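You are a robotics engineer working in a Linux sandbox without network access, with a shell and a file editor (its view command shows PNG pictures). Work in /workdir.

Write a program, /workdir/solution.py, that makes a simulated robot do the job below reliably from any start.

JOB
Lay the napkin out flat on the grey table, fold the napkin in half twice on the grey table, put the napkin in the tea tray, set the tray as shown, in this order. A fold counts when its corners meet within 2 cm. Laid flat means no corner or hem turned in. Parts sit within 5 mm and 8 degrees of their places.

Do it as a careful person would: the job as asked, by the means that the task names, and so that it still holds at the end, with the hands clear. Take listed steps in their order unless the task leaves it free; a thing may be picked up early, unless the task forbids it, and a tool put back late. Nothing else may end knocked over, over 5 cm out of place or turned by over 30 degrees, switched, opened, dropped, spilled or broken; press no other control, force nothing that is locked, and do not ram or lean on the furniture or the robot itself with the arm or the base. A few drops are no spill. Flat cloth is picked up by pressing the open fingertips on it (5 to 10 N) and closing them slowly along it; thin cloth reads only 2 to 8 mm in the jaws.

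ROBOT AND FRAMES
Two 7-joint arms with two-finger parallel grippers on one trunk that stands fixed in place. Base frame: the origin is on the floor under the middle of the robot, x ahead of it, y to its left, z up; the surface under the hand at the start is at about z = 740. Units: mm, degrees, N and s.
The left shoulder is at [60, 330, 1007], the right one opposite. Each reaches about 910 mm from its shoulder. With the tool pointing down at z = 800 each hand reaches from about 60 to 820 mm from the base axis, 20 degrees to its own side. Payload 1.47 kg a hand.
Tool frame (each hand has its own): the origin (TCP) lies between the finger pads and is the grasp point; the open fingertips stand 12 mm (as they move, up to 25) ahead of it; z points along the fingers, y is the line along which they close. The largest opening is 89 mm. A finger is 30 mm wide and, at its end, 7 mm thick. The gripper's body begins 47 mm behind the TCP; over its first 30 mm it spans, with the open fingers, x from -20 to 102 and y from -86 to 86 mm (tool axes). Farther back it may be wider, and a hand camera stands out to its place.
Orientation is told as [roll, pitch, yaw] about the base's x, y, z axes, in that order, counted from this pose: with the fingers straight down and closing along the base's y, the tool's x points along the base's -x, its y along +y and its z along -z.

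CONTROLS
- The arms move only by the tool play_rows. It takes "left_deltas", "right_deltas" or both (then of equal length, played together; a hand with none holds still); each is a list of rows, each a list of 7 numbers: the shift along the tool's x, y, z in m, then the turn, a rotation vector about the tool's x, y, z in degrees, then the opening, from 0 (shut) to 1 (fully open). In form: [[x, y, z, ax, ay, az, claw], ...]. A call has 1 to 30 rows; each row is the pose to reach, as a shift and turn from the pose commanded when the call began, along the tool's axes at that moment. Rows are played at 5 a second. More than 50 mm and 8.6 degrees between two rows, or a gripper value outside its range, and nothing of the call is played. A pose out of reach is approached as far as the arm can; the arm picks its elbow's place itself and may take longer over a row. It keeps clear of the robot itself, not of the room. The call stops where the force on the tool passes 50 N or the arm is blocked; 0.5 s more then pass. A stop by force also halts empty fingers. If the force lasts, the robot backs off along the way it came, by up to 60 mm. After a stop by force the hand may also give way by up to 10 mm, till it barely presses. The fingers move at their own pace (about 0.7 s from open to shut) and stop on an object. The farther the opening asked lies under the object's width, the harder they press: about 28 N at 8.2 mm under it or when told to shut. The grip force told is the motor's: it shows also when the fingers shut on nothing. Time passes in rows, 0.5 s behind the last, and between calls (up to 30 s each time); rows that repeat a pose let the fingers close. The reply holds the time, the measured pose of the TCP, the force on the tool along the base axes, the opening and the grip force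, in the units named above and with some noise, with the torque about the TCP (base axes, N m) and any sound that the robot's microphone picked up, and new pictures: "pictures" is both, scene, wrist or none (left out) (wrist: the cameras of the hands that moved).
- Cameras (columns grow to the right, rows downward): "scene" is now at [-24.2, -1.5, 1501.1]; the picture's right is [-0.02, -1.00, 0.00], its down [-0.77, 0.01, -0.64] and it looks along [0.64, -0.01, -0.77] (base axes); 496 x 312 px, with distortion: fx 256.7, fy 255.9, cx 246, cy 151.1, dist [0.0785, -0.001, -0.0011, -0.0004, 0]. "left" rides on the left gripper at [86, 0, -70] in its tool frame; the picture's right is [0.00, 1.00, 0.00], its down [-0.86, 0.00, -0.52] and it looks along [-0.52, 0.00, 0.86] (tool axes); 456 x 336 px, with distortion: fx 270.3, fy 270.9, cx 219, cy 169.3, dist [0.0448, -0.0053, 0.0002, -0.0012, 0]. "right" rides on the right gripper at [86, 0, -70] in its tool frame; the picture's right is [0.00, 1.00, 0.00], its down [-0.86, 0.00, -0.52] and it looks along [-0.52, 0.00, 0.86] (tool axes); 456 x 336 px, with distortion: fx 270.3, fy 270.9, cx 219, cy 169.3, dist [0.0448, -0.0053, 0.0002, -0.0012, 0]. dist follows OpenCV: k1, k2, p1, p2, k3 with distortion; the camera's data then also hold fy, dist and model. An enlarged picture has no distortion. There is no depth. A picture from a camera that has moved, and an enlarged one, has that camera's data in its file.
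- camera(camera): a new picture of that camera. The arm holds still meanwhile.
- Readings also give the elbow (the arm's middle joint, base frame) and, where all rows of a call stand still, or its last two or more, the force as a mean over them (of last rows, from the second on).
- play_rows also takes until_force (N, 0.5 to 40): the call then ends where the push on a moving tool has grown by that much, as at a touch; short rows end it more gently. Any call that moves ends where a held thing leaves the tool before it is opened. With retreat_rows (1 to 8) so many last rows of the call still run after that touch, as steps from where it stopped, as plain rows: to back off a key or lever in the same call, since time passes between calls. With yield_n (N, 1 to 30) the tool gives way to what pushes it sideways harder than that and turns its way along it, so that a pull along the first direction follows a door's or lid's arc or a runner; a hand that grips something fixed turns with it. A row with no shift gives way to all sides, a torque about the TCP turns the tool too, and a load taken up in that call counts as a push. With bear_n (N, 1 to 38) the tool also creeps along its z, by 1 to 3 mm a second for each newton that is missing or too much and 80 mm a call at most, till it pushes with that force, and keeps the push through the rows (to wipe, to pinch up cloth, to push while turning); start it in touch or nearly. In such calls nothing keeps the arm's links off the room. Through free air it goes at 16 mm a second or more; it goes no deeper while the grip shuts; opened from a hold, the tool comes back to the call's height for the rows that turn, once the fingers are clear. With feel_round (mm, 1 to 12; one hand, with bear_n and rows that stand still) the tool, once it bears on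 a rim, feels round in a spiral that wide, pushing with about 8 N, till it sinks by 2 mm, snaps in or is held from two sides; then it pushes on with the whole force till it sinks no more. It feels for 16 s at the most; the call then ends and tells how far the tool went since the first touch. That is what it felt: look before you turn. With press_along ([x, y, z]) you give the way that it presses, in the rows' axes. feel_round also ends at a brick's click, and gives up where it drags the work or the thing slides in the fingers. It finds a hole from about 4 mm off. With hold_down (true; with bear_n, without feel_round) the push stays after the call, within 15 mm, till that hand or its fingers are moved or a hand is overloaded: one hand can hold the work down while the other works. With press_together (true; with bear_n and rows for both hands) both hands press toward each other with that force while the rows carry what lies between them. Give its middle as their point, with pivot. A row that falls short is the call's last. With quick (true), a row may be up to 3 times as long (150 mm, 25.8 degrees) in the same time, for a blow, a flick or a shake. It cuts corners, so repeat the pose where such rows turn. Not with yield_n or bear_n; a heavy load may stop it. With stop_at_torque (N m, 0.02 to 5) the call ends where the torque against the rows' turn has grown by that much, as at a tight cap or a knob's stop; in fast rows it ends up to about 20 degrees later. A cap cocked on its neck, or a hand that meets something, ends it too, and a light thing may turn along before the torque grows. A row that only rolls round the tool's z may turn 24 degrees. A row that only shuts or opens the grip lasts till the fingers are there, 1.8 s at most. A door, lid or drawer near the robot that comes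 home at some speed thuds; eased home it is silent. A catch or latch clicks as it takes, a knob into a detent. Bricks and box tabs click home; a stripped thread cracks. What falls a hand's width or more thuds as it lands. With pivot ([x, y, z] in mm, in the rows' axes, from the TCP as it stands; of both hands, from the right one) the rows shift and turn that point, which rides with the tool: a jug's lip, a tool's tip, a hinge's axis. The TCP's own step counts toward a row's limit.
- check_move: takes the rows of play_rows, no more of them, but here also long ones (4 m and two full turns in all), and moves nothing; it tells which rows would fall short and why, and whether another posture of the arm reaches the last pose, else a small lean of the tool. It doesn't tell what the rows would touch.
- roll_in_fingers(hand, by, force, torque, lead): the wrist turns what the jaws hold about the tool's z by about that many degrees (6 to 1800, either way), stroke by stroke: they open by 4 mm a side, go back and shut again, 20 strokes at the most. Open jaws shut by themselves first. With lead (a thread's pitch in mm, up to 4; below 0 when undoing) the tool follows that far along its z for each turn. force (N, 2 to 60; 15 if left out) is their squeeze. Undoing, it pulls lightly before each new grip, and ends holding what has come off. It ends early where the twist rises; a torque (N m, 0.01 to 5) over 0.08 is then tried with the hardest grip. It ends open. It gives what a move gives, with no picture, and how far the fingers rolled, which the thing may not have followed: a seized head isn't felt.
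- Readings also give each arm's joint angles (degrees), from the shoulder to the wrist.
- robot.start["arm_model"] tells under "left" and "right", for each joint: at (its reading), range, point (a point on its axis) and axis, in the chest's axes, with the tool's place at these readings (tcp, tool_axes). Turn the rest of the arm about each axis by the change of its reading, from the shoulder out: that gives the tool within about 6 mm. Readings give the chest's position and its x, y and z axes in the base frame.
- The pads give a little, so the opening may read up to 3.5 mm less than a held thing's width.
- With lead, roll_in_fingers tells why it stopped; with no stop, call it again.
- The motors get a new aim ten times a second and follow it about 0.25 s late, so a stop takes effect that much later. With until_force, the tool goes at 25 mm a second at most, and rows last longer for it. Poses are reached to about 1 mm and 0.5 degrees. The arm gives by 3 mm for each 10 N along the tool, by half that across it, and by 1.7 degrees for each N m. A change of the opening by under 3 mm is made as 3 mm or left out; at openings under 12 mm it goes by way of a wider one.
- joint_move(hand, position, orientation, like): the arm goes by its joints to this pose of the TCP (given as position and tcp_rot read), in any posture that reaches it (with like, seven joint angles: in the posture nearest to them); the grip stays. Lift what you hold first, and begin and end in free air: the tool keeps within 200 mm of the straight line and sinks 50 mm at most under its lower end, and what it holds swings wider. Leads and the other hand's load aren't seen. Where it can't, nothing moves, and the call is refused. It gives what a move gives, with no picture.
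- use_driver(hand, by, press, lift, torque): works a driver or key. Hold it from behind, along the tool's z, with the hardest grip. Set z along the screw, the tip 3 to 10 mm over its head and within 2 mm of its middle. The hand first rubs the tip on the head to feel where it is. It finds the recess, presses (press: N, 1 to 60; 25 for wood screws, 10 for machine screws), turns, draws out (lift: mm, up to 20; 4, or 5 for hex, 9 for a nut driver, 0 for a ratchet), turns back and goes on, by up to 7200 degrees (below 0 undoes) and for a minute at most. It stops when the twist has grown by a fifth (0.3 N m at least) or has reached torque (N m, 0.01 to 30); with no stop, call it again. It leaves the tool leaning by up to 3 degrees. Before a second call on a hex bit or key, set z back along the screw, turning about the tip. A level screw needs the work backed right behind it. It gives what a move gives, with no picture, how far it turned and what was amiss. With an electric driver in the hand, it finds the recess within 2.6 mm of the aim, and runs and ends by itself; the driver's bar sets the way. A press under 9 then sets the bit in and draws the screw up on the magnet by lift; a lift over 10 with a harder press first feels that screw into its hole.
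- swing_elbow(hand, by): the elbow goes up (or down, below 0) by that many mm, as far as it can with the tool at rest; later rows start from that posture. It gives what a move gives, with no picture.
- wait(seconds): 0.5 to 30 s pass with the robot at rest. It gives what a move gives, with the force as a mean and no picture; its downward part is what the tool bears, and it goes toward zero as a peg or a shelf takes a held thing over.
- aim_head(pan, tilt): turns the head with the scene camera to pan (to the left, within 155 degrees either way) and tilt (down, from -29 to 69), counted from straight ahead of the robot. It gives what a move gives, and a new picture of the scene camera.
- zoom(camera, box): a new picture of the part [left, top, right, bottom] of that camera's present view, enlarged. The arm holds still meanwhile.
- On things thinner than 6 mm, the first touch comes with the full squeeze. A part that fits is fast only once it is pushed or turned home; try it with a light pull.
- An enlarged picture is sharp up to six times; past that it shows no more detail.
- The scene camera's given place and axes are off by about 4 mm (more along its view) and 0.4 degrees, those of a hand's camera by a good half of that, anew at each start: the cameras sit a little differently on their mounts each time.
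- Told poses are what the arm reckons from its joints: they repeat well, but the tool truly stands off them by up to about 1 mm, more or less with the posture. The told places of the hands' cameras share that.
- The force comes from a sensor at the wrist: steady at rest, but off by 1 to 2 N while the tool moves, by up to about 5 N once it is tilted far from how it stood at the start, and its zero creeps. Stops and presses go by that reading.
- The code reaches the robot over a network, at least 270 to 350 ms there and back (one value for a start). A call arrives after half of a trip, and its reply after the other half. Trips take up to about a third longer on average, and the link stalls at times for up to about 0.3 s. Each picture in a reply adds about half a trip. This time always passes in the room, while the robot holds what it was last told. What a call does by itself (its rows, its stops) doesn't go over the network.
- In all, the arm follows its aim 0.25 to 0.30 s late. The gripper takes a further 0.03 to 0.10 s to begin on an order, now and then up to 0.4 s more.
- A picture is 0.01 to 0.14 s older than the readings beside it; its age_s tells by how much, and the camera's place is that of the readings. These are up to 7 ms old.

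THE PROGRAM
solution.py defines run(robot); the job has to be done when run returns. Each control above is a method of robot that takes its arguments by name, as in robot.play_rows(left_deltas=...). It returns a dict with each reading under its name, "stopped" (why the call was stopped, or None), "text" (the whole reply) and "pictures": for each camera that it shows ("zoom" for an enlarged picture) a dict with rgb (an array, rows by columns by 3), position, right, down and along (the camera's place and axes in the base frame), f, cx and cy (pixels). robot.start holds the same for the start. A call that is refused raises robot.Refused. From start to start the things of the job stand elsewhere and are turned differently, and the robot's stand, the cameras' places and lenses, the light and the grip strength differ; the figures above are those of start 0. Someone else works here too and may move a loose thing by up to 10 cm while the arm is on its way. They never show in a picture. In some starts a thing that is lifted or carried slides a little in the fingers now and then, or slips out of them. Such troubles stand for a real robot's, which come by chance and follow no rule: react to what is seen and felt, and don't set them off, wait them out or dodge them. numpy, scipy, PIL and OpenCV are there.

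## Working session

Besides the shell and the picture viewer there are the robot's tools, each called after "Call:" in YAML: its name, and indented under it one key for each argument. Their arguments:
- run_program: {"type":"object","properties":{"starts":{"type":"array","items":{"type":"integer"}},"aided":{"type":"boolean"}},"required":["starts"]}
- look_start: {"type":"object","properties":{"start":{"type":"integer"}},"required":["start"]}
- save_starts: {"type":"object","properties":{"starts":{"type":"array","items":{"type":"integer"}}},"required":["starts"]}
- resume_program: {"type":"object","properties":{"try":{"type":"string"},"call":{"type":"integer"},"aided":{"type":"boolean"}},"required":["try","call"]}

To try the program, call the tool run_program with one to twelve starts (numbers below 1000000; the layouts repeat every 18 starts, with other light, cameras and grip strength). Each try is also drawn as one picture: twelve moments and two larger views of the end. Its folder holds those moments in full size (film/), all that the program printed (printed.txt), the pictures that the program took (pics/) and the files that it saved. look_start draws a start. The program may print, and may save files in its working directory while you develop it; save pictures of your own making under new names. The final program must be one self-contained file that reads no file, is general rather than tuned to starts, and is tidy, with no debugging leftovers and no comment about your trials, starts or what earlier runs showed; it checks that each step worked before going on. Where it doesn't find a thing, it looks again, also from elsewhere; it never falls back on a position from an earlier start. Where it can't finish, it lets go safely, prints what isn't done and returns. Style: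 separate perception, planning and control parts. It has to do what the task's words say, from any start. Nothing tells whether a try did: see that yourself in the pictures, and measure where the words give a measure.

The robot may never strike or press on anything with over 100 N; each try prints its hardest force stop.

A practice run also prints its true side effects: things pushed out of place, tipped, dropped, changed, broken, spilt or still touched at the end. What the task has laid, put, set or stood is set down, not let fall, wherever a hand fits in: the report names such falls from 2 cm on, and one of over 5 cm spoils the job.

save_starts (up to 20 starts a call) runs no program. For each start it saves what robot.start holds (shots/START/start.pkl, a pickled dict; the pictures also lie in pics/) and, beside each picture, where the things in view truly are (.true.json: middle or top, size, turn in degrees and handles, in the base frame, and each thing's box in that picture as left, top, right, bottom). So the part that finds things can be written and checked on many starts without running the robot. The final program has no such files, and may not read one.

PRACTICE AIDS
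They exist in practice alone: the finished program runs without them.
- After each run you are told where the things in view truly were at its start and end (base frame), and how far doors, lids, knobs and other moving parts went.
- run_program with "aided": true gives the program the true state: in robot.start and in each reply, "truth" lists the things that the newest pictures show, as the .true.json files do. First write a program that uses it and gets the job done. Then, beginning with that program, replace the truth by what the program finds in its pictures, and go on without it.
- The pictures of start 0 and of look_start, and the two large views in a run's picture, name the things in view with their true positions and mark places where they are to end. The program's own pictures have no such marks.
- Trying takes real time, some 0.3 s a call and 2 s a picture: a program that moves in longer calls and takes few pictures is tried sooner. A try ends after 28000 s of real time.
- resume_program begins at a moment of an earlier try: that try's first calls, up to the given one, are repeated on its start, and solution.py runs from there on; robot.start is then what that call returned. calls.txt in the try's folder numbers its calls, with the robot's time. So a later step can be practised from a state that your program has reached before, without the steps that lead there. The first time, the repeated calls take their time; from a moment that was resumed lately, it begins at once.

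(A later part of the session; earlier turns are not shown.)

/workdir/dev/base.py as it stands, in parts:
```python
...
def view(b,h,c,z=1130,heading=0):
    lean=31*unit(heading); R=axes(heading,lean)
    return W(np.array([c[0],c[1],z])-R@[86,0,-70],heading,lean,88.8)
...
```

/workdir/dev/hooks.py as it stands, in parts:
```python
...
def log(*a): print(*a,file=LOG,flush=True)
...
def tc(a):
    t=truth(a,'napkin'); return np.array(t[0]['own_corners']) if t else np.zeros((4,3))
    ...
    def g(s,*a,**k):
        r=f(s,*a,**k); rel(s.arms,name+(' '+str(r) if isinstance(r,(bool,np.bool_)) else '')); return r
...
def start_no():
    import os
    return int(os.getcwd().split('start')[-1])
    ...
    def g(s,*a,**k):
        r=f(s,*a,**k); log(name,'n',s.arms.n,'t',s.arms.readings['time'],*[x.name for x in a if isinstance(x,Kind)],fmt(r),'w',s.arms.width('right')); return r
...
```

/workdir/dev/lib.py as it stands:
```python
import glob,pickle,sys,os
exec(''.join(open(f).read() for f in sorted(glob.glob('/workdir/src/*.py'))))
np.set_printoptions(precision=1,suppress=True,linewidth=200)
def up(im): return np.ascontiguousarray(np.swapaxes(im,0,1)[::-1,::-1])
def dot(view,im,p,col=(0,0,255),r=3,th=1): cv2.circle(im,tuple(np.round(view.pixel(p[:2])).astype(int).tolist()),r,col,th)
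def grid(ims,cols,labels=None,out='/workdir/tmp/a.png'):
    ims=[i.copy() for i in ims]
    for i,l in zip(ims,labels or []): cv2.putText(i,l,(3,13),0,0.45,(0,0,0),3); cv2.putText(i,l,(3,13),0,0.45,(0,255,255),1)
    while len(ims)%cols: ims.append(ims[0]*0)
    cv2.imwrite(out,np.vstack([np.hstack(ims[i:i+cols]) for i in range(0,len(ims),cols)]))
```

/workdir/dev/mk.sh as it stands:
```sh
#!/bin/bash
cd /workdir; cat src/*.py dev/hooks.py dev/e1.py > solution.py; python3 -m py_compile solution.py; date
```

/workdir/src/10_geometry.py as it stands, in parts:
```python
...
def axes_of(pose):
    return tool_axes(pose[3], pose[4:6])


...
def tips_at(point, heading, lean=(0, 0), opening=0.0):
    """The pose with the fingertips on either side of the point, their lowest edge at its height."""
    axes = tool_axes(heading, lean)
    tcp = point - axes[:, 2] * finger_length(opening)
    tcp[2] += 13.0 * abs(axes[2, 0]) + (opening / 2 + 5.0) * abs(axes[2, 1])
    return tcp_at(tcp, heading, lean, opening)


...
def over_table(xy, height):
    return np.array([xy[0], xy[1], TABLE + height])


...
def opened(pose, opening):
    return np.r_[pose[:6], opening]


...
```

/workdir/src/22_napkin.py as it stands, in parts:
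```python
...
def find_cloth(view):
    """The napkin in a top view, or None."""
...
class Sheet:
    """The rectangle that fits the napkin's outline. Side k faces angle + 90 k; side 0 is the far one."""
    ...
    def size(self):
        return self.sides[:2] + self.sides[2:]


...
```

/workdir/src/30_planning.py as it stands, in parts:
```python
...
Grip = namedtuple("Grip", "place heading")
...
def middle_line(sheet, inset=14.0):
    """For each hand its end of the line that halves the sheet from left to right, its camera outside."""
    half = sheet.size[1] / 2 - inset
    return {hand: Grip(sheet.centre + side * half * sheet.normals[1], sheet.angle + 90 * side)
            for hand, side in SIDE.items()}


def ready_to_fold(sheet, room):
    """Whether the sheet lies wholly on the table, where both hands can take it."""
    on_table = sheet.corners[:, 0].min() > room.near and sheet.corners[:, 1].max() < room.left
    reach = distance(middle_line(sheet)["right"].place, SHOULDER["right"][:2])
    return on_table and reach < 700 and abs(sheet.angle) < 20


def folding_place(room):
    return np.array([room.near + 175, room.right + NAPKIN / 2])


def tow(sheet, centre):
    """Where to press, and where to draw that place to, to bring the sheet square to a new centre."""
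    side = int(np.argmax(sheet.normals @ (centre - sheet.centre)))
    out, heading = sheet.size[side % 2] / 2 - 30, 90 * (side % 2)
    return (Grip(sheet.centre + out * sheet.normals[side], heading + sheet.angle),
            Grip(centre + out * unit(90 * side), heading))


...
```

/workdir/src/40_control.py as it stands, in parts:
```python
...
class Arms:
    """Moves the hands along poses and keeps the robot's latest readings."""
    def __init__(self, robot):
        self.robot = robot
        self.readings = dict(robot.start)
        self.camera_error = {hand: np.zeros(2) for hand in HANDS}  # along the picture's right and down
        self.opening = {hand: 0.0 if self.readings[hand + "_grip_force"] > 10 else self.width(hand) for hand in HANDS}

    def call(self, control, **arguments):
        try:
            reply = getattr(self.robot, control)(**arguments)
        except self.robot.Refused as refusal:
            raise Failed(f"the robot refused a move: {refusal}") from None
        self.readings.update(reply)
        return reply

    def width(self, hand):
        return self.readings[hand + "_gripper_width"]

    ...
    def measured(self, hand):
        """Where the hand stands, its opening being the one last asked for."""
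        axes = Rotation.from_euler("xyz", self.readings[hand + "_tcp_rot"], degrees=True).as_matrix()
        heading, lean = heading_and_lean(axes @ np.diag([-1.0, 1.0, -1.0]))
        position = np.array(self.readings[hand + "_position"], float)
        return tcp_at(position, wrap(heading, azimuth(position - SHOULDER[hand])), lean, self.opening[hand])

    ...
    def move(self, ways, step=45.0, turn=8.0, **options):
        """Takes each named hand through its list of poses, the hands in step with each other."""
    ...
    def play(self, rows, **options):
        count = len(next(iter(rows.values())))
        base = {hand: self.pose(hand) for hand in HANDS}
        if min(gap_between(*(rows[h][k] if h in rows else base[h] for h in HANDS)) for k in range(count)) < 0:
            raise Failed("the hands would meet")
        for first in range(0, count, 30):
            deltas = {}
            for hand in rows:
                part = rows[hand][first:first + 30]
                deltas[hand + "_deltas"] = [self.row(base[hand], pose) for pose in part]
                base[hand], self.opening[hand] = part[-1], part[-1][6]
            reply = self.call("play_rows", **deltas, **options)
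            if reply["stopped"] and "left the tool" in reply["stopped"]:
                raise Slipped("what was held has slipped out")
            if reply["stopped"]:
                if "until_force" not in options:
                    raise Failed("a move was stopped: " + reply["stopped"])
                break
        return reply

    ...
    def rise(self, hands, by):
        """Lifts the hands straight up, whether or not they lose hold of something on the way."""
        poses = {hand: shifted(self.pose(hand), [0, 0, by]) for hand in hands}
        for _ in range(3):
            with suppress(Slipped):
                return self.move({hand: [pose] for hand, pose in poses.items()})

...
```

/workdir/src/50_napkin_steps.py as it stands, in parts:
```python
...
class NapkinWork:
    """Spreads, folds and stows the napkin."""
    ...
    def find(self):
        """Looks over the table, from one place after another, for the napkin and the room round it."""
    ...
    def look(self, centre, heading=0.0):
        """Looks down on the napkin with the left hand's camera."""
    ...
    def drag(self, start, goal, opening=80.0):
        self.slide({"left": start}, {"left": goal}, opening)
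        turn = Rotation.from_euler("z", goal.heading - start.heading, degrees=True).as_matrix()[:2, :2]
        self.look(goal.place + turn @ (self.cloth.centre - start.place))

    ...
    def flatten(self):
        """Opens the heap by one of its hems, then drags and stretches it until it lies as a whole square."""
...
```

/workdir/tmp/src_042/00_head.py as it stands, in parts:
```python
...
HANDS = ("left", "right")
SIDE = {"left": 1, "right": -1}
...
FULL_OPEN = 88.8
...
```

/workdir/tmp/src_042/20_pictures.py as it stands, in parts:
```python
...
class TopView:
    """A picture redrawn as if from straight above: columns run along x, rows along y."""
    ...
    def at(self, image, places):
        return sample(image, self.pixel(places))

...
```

```bash
cd /workdir; sed 's/, /,/g' runs/045_start120/log.txt | grep -v '^\[\]' | cut -c1-260
```

```text
1 t 68.1 l p[539.5,221.3,893.4] rot[0.2,-0.2,-90.1] F[-0.3,0.2,0.7] T[-0.02,-0.04,0.01] w50.0 g0.1 r p[537.7,-42.6,893.0] rot[0.2,0.1,89.4] F[0.0,-0.1,0.7] T[0.01,-0.01,0.0] w50.0 g0.2
2 t 69.5 l p[538.5,223.4,773.7] rot[-0.3,0.0,-90.2] F[0.2,-0.2,0.3] T[0.03,0.02,0.01] w50.0 g0.0 r p[538.4,-40.4,774.8] rot[-0.1,0.0,90.2] F[0.1,0.2,0.3] T[-0.01,0.0,-0.01] w50.0 g0.0
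3 t 81.0 l p[541.6,221.9,766.3] rot[0.6,-0.3,-90.5] F[-0.5,1.2,10.0] T[-0.04,0.0,0.0] w7.3 g11.7 r p[538.8,-41.3,766.0] rot[-0.6,-0.3,89.3] F[-0.1,0.5,8.9] T[-0.02,0.01,0.0] w2.1 g27.8
4 t 82.5 l p[539.5,221.8,789.8] rot[0.4,-0.1,-90.6] F[0.0,0.2,0.0] T[-0.03,0.02,0.0] w1.8 g27.5 r p[537.6,-42.9,789.7] rot[-0.2,-0.1,89.3] F[-0.2,0.0,-0.1] T[0.01,-0.03,0.01] w2.1 g28.1
ASYM 6 true [-25.   4.] seen [-15,-2] w 1.8 2.1
7 t 84.5 l p[539.4,223.0,777.4] rot[-0.1,-0.1,-90.5] F[0.1,0.2,0.1] T[-0.02,0.03,0.0] w1.8 g27.7 r p[538.5,-42.3,777.4] rot[0.3,-0.2,89.9] F[-0.2,0.1,0.3] T[-0.01,-0.03,0.01] w2.1 g27.9
8 t 89.9 l p[540.2,222.0,755.5] rot[0.1,0.1,-90.1] F[-1.4,0.9,9.6] T[0.0,0.16,0.02] w77.3 g3.6 r p[538.0,-41.2,756.4] rot[-0.5,-0.1,89.8] F[-1.5,-1.2,9.3] T[0.02,0.05,-0.01] w77.7 g3.4
STOPPED 9 stopped in row 1 (left hand): the held thing left the tool; the commanded pose is now the measured one
9 t 91.1 l p[538.5,222.6,780.4] rot[0.1,0.1,-90.1] F[0.1,0.2,0.1] T[-0.03,0.01,0.01] w75.2 g0.1 r p[537.4,-42.7,781.6] rot[-0.4,0.0,89.7] F[0.0,0.0,0.1] T[0.0,0.0,0.0] w75.6 g0.0
['stopped in row 1 (left hand): the held thing left the tool; the commanded pose is now the measured one']
10 t 92.1 l p[540.8,221.6,782.9] rot[0.1,0.1,-90.2] F[0.1,0.2,0.1] T[-0.03,0.02,0.01] w75.2 g0.0 r p[538.2,-40.5,783.9] rot[-0.3,0.0,89.7] F[0.0,-0.2,0.1] T[0.03,0.0,0.0] w75.6 g0.1
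after n 10 t 92.1 [[391,233,1],[675,236,1],[686,-49,1],[395,-48,1]] 0.94 752.0 w 75.2 75.6
```

```bash
cd /workdir && cat > dev/e1.py <<'E'
import json
def still(a,openings,turn=None,**k):
    rows={h+'_deltas':[[0,0,0,*(turn[h] if turn else (0,0,0)),float(o)/FULL_OPEN] for o in openings] for h in HANDS}
    a.opening={h:openings[-1] for h in HANDS}; return a.call('play_rows',**rows,**k)
def tq(a,h): return axes_of(a.measured(h)).T@np.array(a.readings[h+'_torque'])
def trial(a,w,V,off):
    S=w.sheet; O=32 if V=='F' else 50; N={'E':6,'G':18}.get(V,10)
    grips={h:Grip(g.place+off*S.normals[0],g.heading+(15 if V=='D' else 0)) for h,g in middle_line(S,18 if V=='D' else 14).items()}
    def tips(hand, height, opening): return opened(tips_at(over_table(grips[hand].place, height), grips[hand].heading, opening=O), opening)
    C0=tc(a); a.move({h:[tips(h,130,O),tips(h,12,O)] for h in HANDS}); T0={h:tq(a,h) for h in HANDS}; t0=a.readings['time']; T1=T2=T0
    P0={h:a.measured(h)[:2] for h in HANDS}
    if V=='A':
        with suppress(Slipped): a.move({h: [tips(h, 5, o) for o in [O]*7+list(np.linspace(O,0,13))+[0,0]] for h in grips}, bear_n=10)
    else:
        a.move({h:[tips(h,5,O)]*8 for h in HANDS},bear_n=N); T1=T2={h:tq(a,h) for h in HANDS}; P0={h:a.measured(h)[:2] for h in HANDS}
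        if V=='C':
            for o0,o1 in ((50,34),(34,18),(18,0)): still(a,np.linspace(o0,o1,5),bear_n=N)
        else:
            still(a,[O]*3,{h:(float(1.7*(T1[h]-T0[h])[0]),0,0) for h in HANDS},bear_n=N); T2={h:tq(a,h) for h in HANDS}
            still(a,list(np.linspace(O,0,13 if O>40 else 9))+[0,0],bear_n=N)
    W={h:a.width(h) for h in HANDS}; t1=a.readings['time']; a.call('camera',camera='left'); C1=tc(a)
    a.rise(HANDS,30); a.call('camera',camera='left'); C2=tc(a)
    for h in HANDS:
        i=np.argsort(-SIDE[h]*C0[:,:2]@S.normals[1])[:2]; i=i[np.argsort(C0[i,:2]@S.normals[0])]
        d=lambda C:[round(float(v),1) for v in ((C-C0)[i,:2]@S.normals[0])*[1,-1]]
        log('TRIAL',json.dumps(dict(V=V,h=h,off=off,d1=d(C1),d2=d(C2),w=W[h],w2=a.width(h),g=a.readings[h+'_grip_force'],T1=round(float((T1[h]-T0[h])[0]),2),T2=round(float((T2[h]-T0[h])[0]),2),u=[round(float(v),1) for v in (P0[h]-C0[i,:2])@S.normals[0]],dt=round(t1-t0,1))))
    a.move({h:[tips(h,12,0)] for h in HANDS})
    with suppress(Slipped): a.move({h: [tips(h, 5, o) for o in [0]*7+list(np.linspace(0,70,6))] for h in grips}, bear_n=8)
    a.rise(HANDS,90)
_open=is_open
@guarded
def run(robot):
    global is_open
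    a=Arms(robot); w=NapkinWork(a); w.find()
    is_open=lambda s,k: s.worst_gap<20 and s.size.min()>274
    w.flatten()
    for k,off in enumerate((0,-70,70,-35,35,-100,100)):
        try:
            if not ready_to_fold(w.sheet,w.room): w.drag(*tow(w.sheet,folding_place(w.room)))
            trial(a,w,'ABCDEFG'[(k+start_no())%7],off); w.look(w.sheet.centre)
        except Failed as e: log('FAIL',e); a.rise(HANDS,90); w.look(w.sheet.centre)
E
bash dev/mk.sh
```

```text
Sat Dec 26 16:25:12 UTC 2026
```

Call:
run_program:
  starts: [110,111,112,114,119,120,122,123,124,128,130,132]
  aided: true

```text
start 110: the program ran to its end; ended at 412 s after 168 calls; force stops 0; side effects: none; picture: runs/046_start110/film.png
truly, at the start (base frame, mm): napkin middle [491.0, 306.0, 759.0], its own corners [[437.0, 329.0, 741.0], [508.0, 400.0, 746.0], [609.0, 294.0, 745.0], [447.0, 232.0, 743.0]], 34% lying open; grey table top [650.0, -185.0, 740.0], turned 90.0 degrees; tea tray top [599.0, -429.0, 745.0], turned -93.0 degrees; tea tray middle [602.0, -379.0, 749.0], turned -93.0 degrees; red saucer middle [407.0, -182.0, 755.0], turned -28.0 degrees; green tea beaker middle [392.0, -368.0, 774.0], turned -90.0 degrees; red saucer middle [392.0, -296.0, 756.0], turned -90.0 degrees; green tea beaker middle [401.0, -592.0, 765.0], turned -126.0 degrees; copper tea caddy middle [392.0, -504.0, 779.0], turned -90.0 degrees; cup board middle [392.0, -360.0, 744.0], turned -90.0 degrees
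truly, at the end (base frame, mm): napkin middle [488.0, 66.0, 744.0], its own corners [[384.0, 222.0, 747.0], [614.0, 203.0, 742.0], [598.0, -89.0, 741.0], [352.0, -51.0, 741.0]], 84% lying open; grey table top [650.0, -185.0, 740.0], turned 90.0 degrees; tea tray top [599.0, -429.0, 745.0], turned -93.0 degrees; tea tray middle [602.0, -379.0, 749.0], turned -93.0 degrees; red saucer middle [407.0, -182.0, 755.0], turned -28.0 degrees; green tea beaker middle [392.0, -368.0, 774.0], turned -90.0 degrees; red saucer middle [392.0, -296.0, 756.0], turned -90.0 degrees; green tea beaker middle [401.0, -592.0, 765.0], turned -126.0 degrees; copper tea caddy middle [392.0, -504.0, 779.0], turned -90.0 degrees; cup board middle [392.0, -360.0, 744.0], turned -90.0 degrees

start 111: the program ran to its end; ended at 310 s after 129 calls; force stops 0; side effects: none; picture: runs/046_start111/film.png
truly, at the start (base frame, mm): napkin middle [423.0, 373.0, 759.0], its own corners [[384.0, 388.0, 741.0], [456.0, 447.0, 746.0], [547.0, 358.0, 755.0], [359.0, 281.0, 741.0]], 33% lying open; grey table top [600.0, -85.0, 740.0], turned 90.0 degrees; tea tray top [528.0, -315.0, 745.0], turned -90.0 degrees; tea tray middle [528.0, -265.0, 749.0], turned -90.0 degrees; red saucer middle [530.0, -32.0, 747.0], turned -64.0 degrees; green tea beaker middle [342.0, -268.0, 774.0], turned -90.0 degrees; red saucer middle [342.0, -196.0, 756.0], turned -90.0 degrees; green tea beaker middle [360.0, -370.0, 774.0], turned 72.0 degrees; copper tea caddy middle [386.0, -475.0, 770.0], turned 126.0 degrees; cup board middle [342.0, -260.0, 744.0], turned -90.0 degrees
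truly, at the end (base frame, mm): napkin middle [421.0, 177.0, 743.0], its own corners [[297.0, 319.0, 742.0], [494.0, 332.0, 741.0], [579.0, 53.0, 741.0], [307.0, 24.0, 742.0]], 83% lying open; grey table top [600.0, -85.0, 740.0], turned 90.0 degrees; tea tray top [528.0, -315.0, 745.0], turned -90.0 degrees; tea tray middle [528.0, -265.0, 749.0], turned -90.0 degrees; red saucer middle [530.0, -32.0, 747.0], turned -64.0 degrees; green tea beaker middle [342.0, -268.0, 774.0], turned -90.0 degrees; red saucer middle [342.0, -196.0, 756.0], turned -90.0 degrees; green tea beaker middle [360.0, -370.0, 774.0], turned 72.0 degrees; copper tea caddy middle [386.0, -475.0, 770.0], turned 126.0 degrees; cup board middle [342.0, -260.0, 744.0], turned -90.0 degrees

start 112: the program ran to its end; ended at 354 s after 141 calls; force stops 0; side effects: none; picture: runs/046_start112/film.png
truly, at the start (base frame, mm): napkin middle [588.0, 355.0, 759.0], its own corners [[508.0, 355.0, 741.0], [582.0, 435.0, 751.0], [722.0, 398.0, 741.0], [540.0, 273.0, 742.0]], 32% lying open; grey table top [700.0, -85.0, 740.0], turned 90.0 degrees; tea tray top [625.0, -358.0, 745.0], turned -88.0 degrees; tea tray middle [623.0, -308.0, 749.0], turned -88.0 degrees; red saucer middle [458.0, -86.0, 756.0], turned -73.0 degrees; green tea beaker middle [442.0, -268.0, 774.0], turned -90.0 degrees; red saucer middle [442.0, -196.0, 756.0], turned -90.0 degrees; green tea beaker middle [442.0, -336.0, 774.0], turned -90.0 degrees; copper tea caddy middle [442.0, -404.0, 779.0], turned -90.0 degrees; cup board middle [442.0, -260.0, 744.0], turned -90.0 degrees
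truly, at the end (base frame, mm): napkin middle [603.0, 155.0, 743.0], its own corners [[535.0, 332.0, 741.0], [738.0, 262.0, 741.0], [664.0, -19.0, 741.0], [441.0, 59.0, 743.0]], 79% lying open; grey table top [700.0, -85.0, 740.0], turned 90.0 degrees; tea tray top [625.0, -358.0, 745.0], turned -88.0 degrees; tea tray middle [623.0, -308.0, 749.0], turned -88.0 degrees; red saucer middle [458.0, -86.0, 756.0], turned -73.0 degrees; green tea beaker middle [442.0, -268.0, 774.0], turned -90.0 degrees; red saucer middle [442.0, -196.0, 756.0], turned -90.0 degrees; green tea beaker middle [442.0, -336.0, 774.0], turned -90.0 degrees; copper tea caddy middle [442.0, -404.0, 779.0], turned -90.0 degrees; cup board middle [442.0, -260.0, 744.0], turned -90.0 degrees

start 114: the program ran to its end; ended at 353 s after 141 calls; force stops 0; side effects: none; picture: runs/046_start114/film.png
truly, at the start (base frame, mm): napkin middle [536.0, 261.0, 757.0], its own corners [[479.0, 323.0, 750.0], [558.0, 343.0, 752.0], [664.0, 244.0, 741.0], [463.0, 182.0, 741.0]], 34% lying open; grey table top [650.0, -185.0, 740.0], turned 90.0 degrees; tea tray top [582.0, -463.0, 745.0], turned -85.0 degrees; tea tray middle [578.0, -413.0, 749.0], turned -85.0 degrees; red saucer middle [392.0, -220.0, 756.0], turned -90.0 degrees; green tea beaker middle [392.0, -368.0, 774.0], turned -90.0 degrees; red saucer middle [392.0, -296.0, 756.0], turned -90.0 degrees; green tea beaker middle [392.0, -436.0, 774.0], turned -90.0 degrees; copper tea caddy middle [395.0, -589.0, 770.0], turned 39.0 degrees; cup board middle [392.0, -360.0, 744.0], turned -90.0 degrees
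truly, at the end (base frame, mm): napkin middle [468.0, 69.0, 744.0], its own corners [[352.0, 213.0, 746.0], [567.0, 213.0, 748.0], [587.0, -77.0, 741.0], [361.0, -78.0, 741.0]], 78% lying open; grey table top [650.0, -185.0, 740.0], turned 90.0 degrees; tea tray top [582.0, -463.0, 745.0], turned -85.0 degrees; tea tray middle [578.0, -413.0, 749.0], turned -85.0 degrees; red saucer middle [392.0, -220.0, 756.0], turned -90.0 degrees; green tea beaker middle [392.0, -368.0, 774.0], turned -90.0 degrees; red saucer middle [392.0, -296.0, 756.0], turned -90.0 degrees; green tea beaker middle [392.0, -436.0, 774.0], turned -90.0 degrees; copper tea caddy middle [395.0, -589.0, 770.0], turned 39.0 degrees; cup board middle [392.0, -360.0, 744.0], turned -90.0 degrees

start 119: the program ran to its end; ended at 352 s after 141 calls; force stops 0; side effects: none; picture: runs/046_start119/film.png
truly, at the start (base frame, mm): napkin middle [587.0, 320.0, 757.0], its own corners [[526.0, 352.0, 740.0], [611.0, 405.0, 748.0], [722.0, 299.0, 741.0], [541.0, 239.0, 743.0]], 35% lying open; grey table top [700.0, -135.0, 740.0], turned 90.0 degrees; tea tray top [645.0, -408.0, 745.0], turned -95.0 degrees; tea tray middle [649.0, -358.0, 749.0], turned -95.0 degrees; red saucer middle [524.0, -80.0, 747.0], turned 177.0 degrees; green tea beaker middle [442.0, -318.0, 774.0], turned -90.0 degrees; red saucer middle [442.0, -246.0, 756.0], turned -90.0 degrees; green tea beaker middle [442.0, -386.0, 774.0], turned -90.0 degrees; copper tea caddy middle [442.0, -454.0, 779.0], turned -90.0 degrees; cup board middle [442.0, -310.0, 744.0], turned -90.0 degrees
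truly, at the end (base frame, mm): napkin middle [539.0, 133.0, 744.0], its own corners [[418.0, 274.0, 742.0], [643.0, 284.0, 741.0], [664.0, -8.0, 741.0], [416.0, -14.0, 741.0]], 83% lying open; grey table top [700.0, -135.0, 740.0], turned 90.0 degrees; tea tray top [645.0, -408.0, 745.0], turned -95.0 degrees; tea tray middle [649.0, -358.0, 749.0], turned -95.0 degrees; red saucer middle [524.0, -80.0, 747.0], turned 177.0 degrees; green tea beaker middle [442.0, -318.0, 774.0], turned -90.0 degrees; red saucer middle [442.0, -246.0, 756.0], turned -90.0 degrees; green tea beaker middle [442.0, -386.0, 774.0], turned -90.0 degrees; copper tea caddy middle [442.0, -454.0, 779.0], turned -90.0 degrees; cup board middle [442.0, -310.0, 744.0], turned -90.0 degrees

start 120: the program ran to its end; ended at 294 s after 120 calls; force stops 0; side effects: none; picture: runs/046_start120/film.png
truly, at the start (base frame, mm): napkin middle [532.0, 286.0, 757.0], its own corners [[462.0, 284.0, 740.0], [543.0, 385.0, 763.0], [670.0, 322.0, 741.0], [496.0, 222.0, 741.0]], 34% lying open; grey table top [700.0, -135.0, 740.0], turned 90.0 degrees; tea tray top [653.0, -389.0, 745.0], turned -87.0 degrees; tea tray middle [651.0, -339.0, 749.0], turned -87.0 degrees; red saucer middle [459.0, -116.0, 752.0], turned 26.0 degrees; green tea beaker middle [442.0, -318.0, 774.0], turned -90.0 degrees; red saucer middle [442.0, -246.0, 756.0], turned -90.0 degrees; green tea beaker middle [461.0, -404.0, 774.0], turned 64.0 degrees; copper tea caddy middle [471.0, -537.0, 762.0], turned -178.0 degrees; cup board middle [442.0, -310.0, 744.0], turned -90.0 degrees
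truly, at the end (base frame, mm): napkin middle [532.0, 98.0, 743.0], its own corners [[386.0, 236.0, 741.0], [653.0, 251.0, 743.0], [660.0, -43.0, 741.0], [422.0, -54.0, 741.0]], 88% lying open; grey table top [700.0, -135.0, 740.0], turned 90.0 degrees; tea tray top [653.0, -389.0, 745.0], turned -87.0 degrees; tea tray middle [651.0, -339.0, 749.0], turned -87.0 degrees; red saucer middle [459.0, -116.0, 752.0], turned 26.0 degrees; green tea beaker middle [442.0, -318.0, 774.0], turned -90.0 degrees; red saucer middle [442.0, -246.0, 756.0], turned -90.0 degrees; green tea beaker middle [461.0, -404.0, 774.0], turned 64.0 degrees; copper tea caddy middle [471.0, -537.0, 762.0], turned -178.0 degrees; cup board middle [442.0, -310.0, 744.0], turned -90.0 degrees

start 122: the program ran to its end; ended at 337 s after 137 calls; force stops 0; side effects: none; picture: runs/046_start122/film.png
truly, at the start (base frame, mm): napkin middle [464.0, 275.0, 757.0], its own corners [[435.0, 300.0, 741.0], [527.0, 342.0, 748.0], [579.0, 199.0, 741.0], [416.0, 203.0, 741.0]], 36% lying open; grey table top [650.0, -185.0, 740.0], turned 90.0 degrees; tea tray top [601.0, -446.0, 745.0], turned -92.0 degrees; tea tray middle [603.0, -396.0, 749.0], turned -92.0 degrees; red saucer middle [402.0, -94.0, 747.0], turned -62.0 degrees; green tea beaker middle [392.0, -368.0, 774.0], turned -90.0 degrees; red saucer middle [392.0, -296.0, 756.0], turned -90.0 degrees; green tea beaker middle [392.0, -436.0, 774.0], turned -90.0 degrees; copper tea caddy middle [393.0, -591.0, 770.0], turned 34.0 degrees; cup board middle [392.0, -360.0, 744.0], turned -90.0 degrees
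truly, at the end (base frame, mm): napkin middle [478.0, 118.0, 743.0], its own corners [[369.0, 267.0, 743.0], [596.0, 265.0, 741.0], [609.0, -31.0, 741.0], [339.0, -23.0, 741.0]], 88% lying open; grey table top [650.0, -185.0, 740.0], turned 90.0 degrees; tea tray top [601.0, -446.0, 745.0], turned -92.0 degrees; tea tray middle [603.0, -396.0, 749.0], turned -92.0 degrees; red saucer middle [402.0, -94.0, 747.0], turned -62.0 degrees; green tea beaker middle [392.0, -368.0, 774.0], turned -90.0 degrees; red saucer middle [392.0, -296.0, 756.0], turned -90.0 degrees; green tea beaker middle [392.0, -436.0, 774.0], turned -90.0 degrees; copper tea caddy middle [393.0, -591.0, 770.0], turned 34.0 degrees; cup board middle [392.0, -360.0, 744.0], turned -90.0 degrees

start 123: the program ran to its end; ended at 352 s after 141 calls; force stops 0; side effects: none; picture: runs/046_start123/film.png
truly, at the start (base frame, mm): napkin middle [566.0, 354.0, 758.0], its own corners [[534.0, 374.0, 741.0], [585.0, 439.0, 748.0], [691.0, 336.0, 741.0], [519.0, 277.0, 741.0]], 33% lying open; grey table top [650.0, -85.0, 740.0], turned 90.0 degrees; tea tray top [598.0, -349.0, 745.0], turned -88.0 degrees; tea tray middle [596.0, -299.0, 749.0], turned -88.0 degrees; red saucer middle [406.0, -66.0, 752.0], turned 90.0 degrees; green tea beaker middle [408.0, -279.0, 774.0], turned -156.0 degrees; red saucer middle [396.0, -193.0, 756.0], turned -91.0 degrees; green tea beaker middle [416.0, -488.0, 765.0], turned 171.0 degrees; copper tea caddy middle [408.0, -416.0, 779.0], turned 85.0 degrees; cup board middle [395.0, -257.0, 744.0], turned -91.0 degrees
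truly, at the end (base frame, mm): napkin middle [546.0, 163.0, 744.0], its own corners [[462.0, 330.0, 750.0], [682.0, 267.0, 743.0], [633.0, -5.0, 741.0], [385.0, 64.0, 748.0]], 82% lying open; grey table top [650.0, -85.0, 740.0], turned 90.0 degrees; tea tray top [598.0, -349.0, 745.0], turned -88.0 degrees; tea tray middle [596.0, -299.0, 749.0], turned -88.0 degrees; red saucer middle [406.0, -66.0, 752.0], turned 90.0 degrees; green tea beaker middle [408.0, -279.0, 774.0], turned -156.0 degrees; red saucer middle [396.0, -193.0, 756.0], turned -91.0 degrees; green tea beaker middle [416.0, -488.0, 765.0], turned 171.0 degrees; copper tea caddy middle [408.0, -416.0, 779.0], turned 85.0 degrees; cup board middle [395.0, -257.0, 744.0], turned -91.0 degrees

start 124: the program ran to its end; ended at 360 s after 141 calls; force stops 0; side effects: none; picture: runs/046_start124/film.png
truly, at the start (base frame, mm): napkin middle [506.0, 260.0, 761.0], its own corners [[472.0, 281.0, 744.0], [554.0, 331.0, 760.0], [616.0, 215.0, 742.0], [450.0, 187.0, 741.0]], 30% lying open; grey table top [650.0, -185.0, 740.0], turned 90.0 degrees; tea tray top [605.0, -416.0, 745.0], turned -85.0 degrees; tea tray middle [601.0, -366.0, 749.0], turned -85.0 degrees; red saucer middle [462.0, -110.0, 747.0], turned 64.0 degrees; green tea beaker middle [392.0, -368.0, 774.0], turned -90.0 degrees; red saucer middle [392.0, -296.0, 756.0], turned -90.0 degrees; green tea beaker middle [392.0, -436.0, 774.0], turned -90.0 degrees; copper tea caddy middle [419.0, -591.0, 762.0], turned -7.0 degrees; cup board middle [392.0, -360.0, 744.0], turned -90.0 degrees
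truly, at the end (base frame, mm): napkin middle [518.0, 115.0, 743.0], its own corners [[410.0, 274.0, 741.0], [647.0, 253.0, 741.0], [623.0, -39.0, 741.0], [390.0, -14.0, 748.0]], 83% lying open; grey table top [650.0, -185.0, 740.0], turned 90.0 degrees; tea tray top [605.0, -416.0, 745.0], turned -85.0 degrees; tea tray middle [601.0, -366.0, 749.0], turned -85.0 degrees; red saucer middle [462.0, -110.0, 747.0], turned 64.0 degrees; green tea beaker middle [392.0, -368.0, 774.0], turned -90.0 degrees; red saucer middle [392.0, -296.0, 756.0], turned -90.0 degrees; green tea beaker middle [392.0, -436.0, 774.0], turned -90.0 degrees; copper tea caddy middle [419.0, -591.0, 762.0], turned -7.0 degrees; cup board middle [392.0, -360.0, 744.0], turned -90.0 degrees

start 128: the program ran to its end; ended at 341 s after 144 calls; force stops 0; side effects: none; picture: runs/046_start128/film.png
truly, at the start (base frame, mm): napkin middle [491.0, 306.0, 759.0], its own corners [[437.0, 329.0, 741.0], [508.0, 400.0, 746.0], [609.0, 294.0, 745.0], [447.0, 232.0, 743.0]], 34% lying open; grey table top [650.0, -185.0, 740.0], turned 90.0 degrees; tea tray top [599.0, -429.0, 745.0], turned -93.0 degrees; tea tray middle [602.0, -379.0, 749.0], turned -93.0 degrees; red saucer middle [407.0, -182.0, 755.0], turned -28.0 degrees; green tea beaker middle [392.0, -368.0, 774.0], turned -90.0 degrees; red saucer middle [392.0, -296.0, 756.0], turned -90.0 degrees; green tea beaker middle [401.0, -592.0, 765.0], turned -126.0 degrees; copper tea caddy middle [392.0, -504.0, 779.0], turned -90.0 degrees; cup board middle [392.0, -360.0, 744.0], turned -90.0 degrees
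truly, at the end (base frame, mm): napkin middle [495.0, 70.0, 744.0], its own corners [[362.0, 216.0, 743.0], [619.0, 216.0, 742.0], [613.0, -75.0, 741.0], [376.0, -78.0, 741.0]], 87% lying open; grey table top [650.0, -185.0, 740.0], turned 90.0 degrees; tea tray top [599.0, -429.0, 745.0], turned -93.0 degrees; tea tray middle [602.0, -379.0, 749.0], turned -93.0 degrees; red saucer middle [407.0, -182.0, 755.0], turned -28.0 degrees; green tea beaker middle [392.0, -368.0, 774.0], turned -90.0 degrees; red saucer middle [392.0, -296.0, 756.0], turned -90.0 degrees; green tea beaker middle [401.0, -592.0, 765.0], turned -126.0 degrees; copper tea caddy middle [392.0, -504.0, 779.0], turned -90.0 degrees; cup board middle [392.0, -360.0, 744.0], turned -90.0 degrees

start 130: the program ran to its end; ended at 352 s after 141 calls; force stops 0; side effects: none; picture: runs/046_start130/film.png
truly, at the start (base frame, mm): napkin middle [588.0, 355.0, 759.0], its own corners [[508.0, 356.0, 741.0], [582.0, 435.0, 751.0], [721.0, 398.0, 741.0], [540.0, 274.0, 742.0]], 32% lying open; grey table top [700.0, -85.0, 740.0], turned 90.0 degrees; tea tray top [625.0, -358.0, 745.0], turned -88.0 degrees; tea tray middle [624.0, -308.0, 749.0], turned -88.0 degrees; red saucer middle [458.0, -86.0, 756.0], turned -73.0 degrees; green tea beaker middle [442.0, -268.0, 774.0], turned -90.0 degrees; red saucer middle [442.0, -196.0, 756.0], turned -90.0 degrees; green tea beaker middle [442.0, -336.0, 774.0], turned -90.0 degrees; copper tea caddy middle [442.0, -404.0, 779.0], turned -90.0 degrees; cup board middle [442.0, -260.0, 744.0], turned -90.0 degrees
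truly, at the end (base frame, mm): napkin middle [605.0, 146.0, 743.0], its own corners [[530.0, 328.0, 741.0], [778.0, 223.0, 742.0], [658.0, -35.0, 741.0], [434.0, 57.0, 741.0]], 85% lying open; grey table top [700.0, -85.0, 740.0], turned 90.0 degrees; tea tray top [625.0, -358.0, 745.0], turned -88.0 degrees; tea tray middle [624.0, -308.0, 749.0], turned -88.0 degrees; red saucer middle [458.0, -86.0, 756.0], turned -73.0 degrees; green tea beaker middle [442.0, -268.0, 774.0], turned -90.0 degrees; red saucer middle [442.0, -196.0, 756.0], turned -90.0 degrees; green tea beaker middle [442.0, -336.0, 774.0], turned -90.0 degrees; copper tea caddy middle [442.0, -404.0, 779.0], turned -90.0 degrees; cup board middle [442.0, -260.0, 744.0], turned -90.0 degrees

start 132: the program ran to its end; ended at 349 s after 137 calls; force stops 0; side effects: none; picture: runs/046_start132/film.png
truly, at the start (base frame, mm): napkin middle [536.0, 261.0, 757.0], its own corners [[479.0, 323.0, 750.0], [558.0, 343.0, 752.0], [664.0, 244.0, 741.0], [463.0, 182.0, 741.0]], 34% lying open; grey table top [650.0, -185.0, 740.0], turned 90.0 degrees; tea tray top [582.0, -462.0, 745.0], turned -85.0 degrees; tea tray middle [578.0, -412.0, 749.0], turned -85.0 degrees; red saucer middle [392.0, -220.0, 756.0], turned -90.0 degrees; green tea beaker middle [392.0, -368.0, 774.0], turned -90.0 degrees; red saucer middle [392.0, -296.0, 756.0], turned -90.0 degrees; green tea beaker middle [392.0, -436.0, 774.0], turned -90.0 degrees; copper tea caddy middle [395.0, -589.0, 770.0], turned 39.0 degrees; tea tray leaflet middle [826.0, -101.0, 873.0], turned -92.0 degrees
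truly, at the end (base frame, mm): napkin middle [489.0, 82.0, 743.0], its own corners [[321.0, 180.0, 746.0], [557.0, 257.0, 741.0], [670.0, -12.0, 742.0], [396.0, -87.0, 741.0]], 89% lying open; grey table top [650.0, -185.0, 740.0], turned 90.0 degrees; tea tray top [582.0, -462.0, 745.0], turned -85.0 degrees; tea tray middle [578.0, -412.0, 749.0], turned -85.0 degrees; red saucer middle [392.0, -220.0, 756.0], turned -90.0 degrees; green tea beaker middle [392.0, -368.0, 774.0], turned -90.0 degrees; red saucer middle [392.0, -296.0, 756.0], turned -90.0 degrees; green tea beaker middle [392.0, -436.0, 774.0], turned -90.0 degrees; copper tea caddy middle [395.0, -589.0, 770.0], turned 39.0 degrees; cup board middle [392.0, -360.0, 744.0], turned -90.0 degrees
```

```bash
cd /workdir; cat > dev/trials.py <<'E'
import json,glob,sys,numpy as np
R=[dict(json.loads(l[6:]),s=d.split('start')[-1]) for d in sorted(glob.glob(f'/workdir/runs/{sys.argv[1]}*')) for l in open(d+'/log.txt') if l.startswith('TRIAL')]
for V in sorted({r['V'] for r in R}):
    Q=[r for r in R if r['V']==V]; a=np.array([r['d2'][0]-r['d2'][1] for r in Q])
    print(V,len(Q),'bad',(abs(a)>8).sum(),'dt',np.median([r['dt'] for r in Q]),' '.join(f"{r['d1'][0]-r['d1'][1]:.0f}/{x:.0f}{'*' if r['w']>5 else ''}{'!' if r['w2']<0.7 else ''}" for r,x in zip(Q,a)))
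E
python3 dev/trials.py 046; grep -h "FAIL\|Error" runs/046*/log.txt
```

```text
A 24 bad 15 dt 10.649999999999999 4/1* -6/-17 4/-13 3/-0 16/32 8/8 12/10 19/19* 11/8* 14/10 -4/-6 -10/-18 -5/1 10/11* 8/18 18/18 -4/-17 -9/-15 23/18 24/26 2/4 12/-2 7/-1* 17/28
B 24 bad 22 dt 13.100000000000001 23/37* 16/5* -13/-28 -15/-19 25/31* 8/14 -20/-24* -23/-24* 32/29 5/12 -20/-21 7/3 32/29 15/24 -17/-24 10/8 14/15 12/13 -9/-22 -27/-34 -24/-14 3/10* -12/-25 -12/-14
C 24 bad 18 dt 13.95 -14/-21 15/16 12/8* 18/17 -6/-14 -20/-23* 19/24 4/5 -17/-33 -3/-4 21/17* 6/4 -10/-16 -9/-14 19/17* 17/9 15/4* 9/8 -13/-13 0/-26 28/21 20/19 23/16 11/12*
D 24 bad 18 dt 13.850000000000001 19/16 11/14 2/-6 12/3 21/15 21/18 12/8 6/8 9/10* 14/12* -22/-24 -24/-28 9/8 -2/-8* -21/-24 -14/-13* 16/12 23/21 29/30 18/22* -17/-9 -18/-20 -34/-32 -1/-7
E 24 bad 18 dt 13.2 -16/-18* -18/-21 13/11 20/19 5/-3 -30/-38* -20/-38 -8/-11 -5/-18 6/10 24/25* 8/4 11/12 7/7 6/13 4/6 -15/-18* -26/-31 -17/-31 -19/-25* 28/36 4/6 10/9* 19/6*
F 24 bad 14 dt 12.85 9/1 0/0 -18/-21 3/8! 19/-5! 17/-7! 16/-1! 14/22 24/21 15/-17! -8/1! -5/-9 -13/-24 -17/-25 9/5 7/11 7/-1 -0/2 18/17 14/16 22/19 8/23 7/29! -13/-6
G 24 bad 10 dt 12.7 15/-0* 10/1* 7/-4 9/4* -10/-20* -8/-14* 6/-12* 3/1* -26/-25 2/-10 24/28 26/22 19/3 23/22 3/-2* -18/-33* 18/16* 8/-1 8/4 14/7 13/5 -3/-6* 13/7 11/7
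```

```bash
cd /workdir && cat > tmp/t7.py <<'E'
import json,glob,sys,numpy as np
R=[dict(json.loads(l[6:]),s=d.split('start')[-1]) for d in sorted(glob.glob(f'/workdir/runs/046*')) for l in open(d+'/log.txt') if l.startswith('TRIAL')]
for r in R:
    if r['off']==0: print(r['s'],r['V'],r['h'][0],r['d1'],r['d2'],r['w'],r['T1'],r['T2'],r['u'])
for off in (-100,-70,-35,0,35,70,100):
    Q=[r for r in R if r['off']==off]; print(off,np.mean([r['d1'] for r in Q],0).round(1),sorted(round(r['d1'][0]-r['d1'][1]) for r in Q))
Q=[r for r in R if r['V'] not in 'AC']; print('T1',np.percentile(np.abs([r['T1'] for r in Q]),[50,90]),'T2',np.percentile(np.abs([r['T2'] for r in Q]),[50,90]))
Q=[r for r in R if r['V']!='A']; print(np.corrcoef([r['T2']*(1 if r['h']=='left' else -1) for r in Q],[r['d1'][0]-r['d1'][1] for r in Q])[0,1])
E
python3 tmp/t7.py
```

```text
110 F l [18.3, 9.1] [18.9, 18.1] 2.4 0.2 0.08 [146.5, -142.1]
110 F r [16.0, 15.6] [22.8, 22.3] 2.0 -0.24 -0.1 [148.6, -147.9]
111 G l [27.0, 19.6] [17.1, 21.0] 2.0 0.26 0.16 [145.3, -144.1]
111 G r [23.1, 13.9] [23.5, 19.2] 11.6 -0.26 -0.27 [142.7, -150.4]
112 A l [27.6, 11.4] [35.2, 3.4] 2.4 0.0 0.0 [145.2, -140.0]
112 A r [22.3, 14.1] [25.4, 17.6] 2.4 0.0 0.0 [149.2, -147.0]
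114 C l [25.0, 6.0] [32.0, 8.0] 2.0 0.2 0.2 [141.4, -144.7]
114 C r [18.0, 14.0] [24.0, 19.0] 3.2 -0.12 -0.12 [151.4, -142.6]
119 A l [23.0, 12.0] [31.0, 23.0] 7.2 0.0 0.0 [142.4, -146.6]
119 A r [23.0, 9.0] [24.0, 14.0] 2.0 0.0 0.0 [153.4, -139.6]
120 B l [17.0, 37.0] [15.0, 36.1] 1.8 0.16 0.19 [148.0, -142.0]
120 B r [25.0, 18.0] [23.0, 20.0] 2.1 -0.12 -0.12 [146.6, -144.5]
122 D l [25.8, 17.1] [28.8, 20.3] 2.0 0.19 0.01 [145.5, -146.2]
122 D r [16.4, 18.3] [17.5, 25.5] 8.4 -0.21 -0.11 [153.1, -136.5]
123 E l [23.9, 17.8] [35.9, 22.9] 2.8 0.0 0.02 [142.8, -145.2]
123 E r [19.8, 16.3] [26.3, 20.8] 2.0 -0.06 -0.06 [141.4, -146.1]
124 F l [15.7, 8.7] [18.0, 18.8] 2.0 0.21 0.07 [142.6, -142.6]
124 F r [15.1, 15.6] [21.3, 19.8] 2.0 -0.06 -0.07 [140.0, -148.1]
128 C l [26.0, 39.0] [33.9, 47.0] 2.1 0.11 0.11 [141.7, -146.3]
128 C r [22.0, 22.0] [9.0, 35.0] 2.1 -0.16 -0.16 [150.0, -142.0]
130 E l [26.6, -1.4] [36.1, 0.2] 2.0 0.08 0.09 [145.2, -139.8]
130 E r [19.1, 15.0] [24.8, 18.5] 2.5 -0.15 -0.03 [149.1, -143.8]
132 G l [28.4, 15.1] [23.6, 16.7] 2.5 0.33 0.27 [148.0, -140.4]
132 G r [28.7, 17.8] [30.3, 23.3] 2.0 -0.18 -0.2 [159.2, -132.4]
-100 [19.9  0.6] [10, 11, 12, 13, 15, 15, 16, 17, 17, 19, 19, 19, 19, 19, 20, 20, 23, 23, 24, 24, 24, 26, 28, 32]
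-70 [24.1 11.2] [3, 4, 5, 6, 6, 7, 7, 7, 8, 8, 8, 9, 10, 11, 12, 15, 17, 18, 18, 21, 22, 25, 29, 32]
-35 [19.6  4.3] [2, 8, 8, 9, 11, 12, 12, 12, 14, 14, 14, 14, 16, 16, 18, 18, 18, 19, 21, 21, 23, 23, 23, 24]
0 [22.2 15.9] [-20, -13, -2, 0, 0, 0, 4, 4, 4, 6, 7, 7, 7, 8, 9, 9, 9, 11, 11, 13, 14, 16, 19, 28]
35 [15.1 16.2] [-34, -30, -24, -17, -14, -8, -5, -5, -5, -1, 2, 3, 3, 5, 6, 6, 8, 9, 10, 10, 12, 14, 15, 15]
70 [ 5.2 16. ] [-24, -22, -20, -20, -19, -18, -17, -17, -17, -15, -13, -13, -12, -12, -9, -8, -6, -6, -4, -3, -3, 3, 4, 13]
100 [-0.  13.3] [-27, -26, -26, -23, -21, -20, -18, -18, -18, -17, -16, -15, -14, -13, -10, -10, -10, -9, -9, -8, -4, 2, 3, 7]
T1 [0.155 0.301] T2 [0.11 0.27]
-0.1462342303138101
```

```bash
cd /workdir && cat > tmp/t8.py <<'E'
exec(open('/workdir/dev/lib.py').read())
import json
ims=[];L=[]
for s in (112,114,120,130,122,111):
    fs=sorted(glob.glob(f'/workdir/runs/046_start{s}/pics/*left.json'))
    low=[f for f in fs if json.load(open(f)).get('position',[0,0,999])[2]<900][:2]
    for f in low: ims.append(cv2.resize(cv2.imread(f[:-5]+'.png')[60:],None,fx=0.75,fy=0.75,interpolation=cv2.INTER_AREA)); L.append(f'{s}')
grid(ims,4,L)
E
python3 tmp/t8.py
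```

```text
(no output)
```

View /workdir/tmp/a.png

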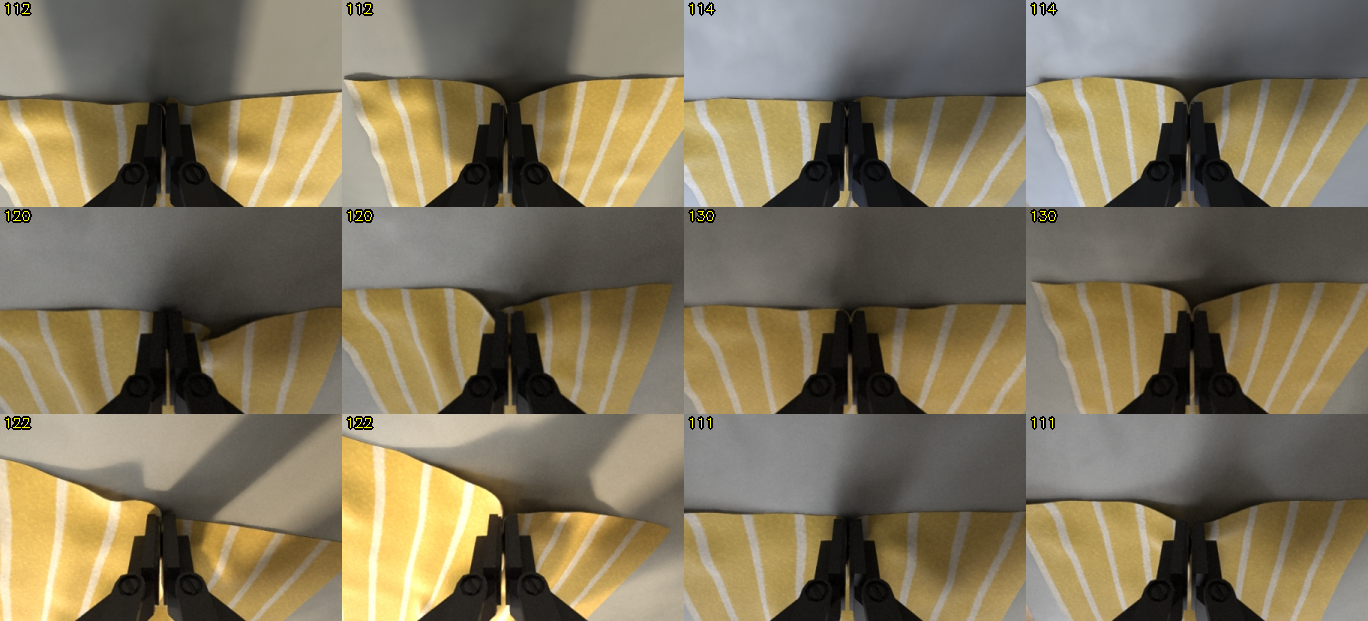

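```bash
cd /workdir && cat > tmp/t9.py <<'E'
exec(open('/workdir/dev/lib.py').read())
import re
A=[]
for f in glob.glob('/workdir/runs/04[23]*/log.txt'):
    for m in re.finditer(r'ASYM \d+ true \[\s*(\S+)\s+(\S+)\] seen .* w (\S+) (\S+)',open(f).read()):
        A+=[(float(m[1]),float(m[3])),(float(m[2]),float(m[4]))]
print(sorted(int(a) for a,w in A if w<5)); print(sorted(int(a) for a,w in A if w>=5))
# stripes vs truth on flat sheets
out=[]
for f in sorted(glob.glob('/workdir/runs/04[23]*/look_*.pkl')):
    D=pickle.load(open(f,'rb')); T=[t for t in D.get('truth') or [] if t['name']=='napkin']
    if not T or T[0]['lies_open']<0.985: continue
    C=np.array(T[0]['own_corners'])[:,:2]; p=D['pic']; c=find_cloth(TopView(p,p['position'],380,fingers=True)); S=Sheet(c)
    if S.white_side!=2: continue
    runs=np.arange(-160,160,0.5); lanes=np.arange(-100,100,4.)
    prof=c.view.at(c.yellow,S.centre+np.multiply.outer(lanes,S.normals[1])[:,None]+np.multiply.outer(runs,S.normals[0])).mean(0)
    g=ndimage.gaussian_filter1d(prof,3); mins=[runs[i] for i in range(30,len(g)-30) if g[i]==g[i-20:i+21].min() and g[i]<0.8 and abs(runs[i])<135]
    out.append(mins if len(mins)==7 else [np.nan]*7); 
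    if len(out)<6: print(S.size,np.round(mins,1))
print(len(out),np.nanmean(out,0),np.nanstd(out,0))
E
python3 tmp/t9.py
```

```text
[-35, -32, -31, -30, -29, -25, -17, -16, -9, -7, -6, -3, -3, -2, -2, -1, -1, 0, 0, 0, 1, 1, 1, 1, 1, 1, 2, 3, 3, 3, 3, 4, 4, 4, 4, 5, 5, 5, 5, 5, 6, 7, 8, 8, 10, 11, 12, 13, 21, 22, 24, 24, 25, 26, 28, 31, 32, 33]
[-17, -16, -15, -15, 15, 16]
[291.9 289.6] [-114.5  -85.   -56.   -27.     2.    32.    61.    90.   119.5]
[295.7 293. ] [-116.   -86.   -57.   -27.5    2.    32.    61.    91.   120.5]
[291.3 290.3] [-114.   -84.5  -55.5  -26.5    2.5   32.5   61.    90.   119. ]
3 [nan nan nan nan nan nan nan] [nan nan nan nan nan nan nan]/workdir/tmp/t9.py:20: RuntimeWarning: Mean of empty slice
  print(len(out),np.nanmean(out,0),np.nanstd(out,0))
numpy/lib/_nanfunctions_impl.py:2015: RuntimeWarning: Degrees of freedom <= 0 for slice.
  var = nanvar(a, axis=axis, dtype=dtype, out=out, ddof=ddof,
```

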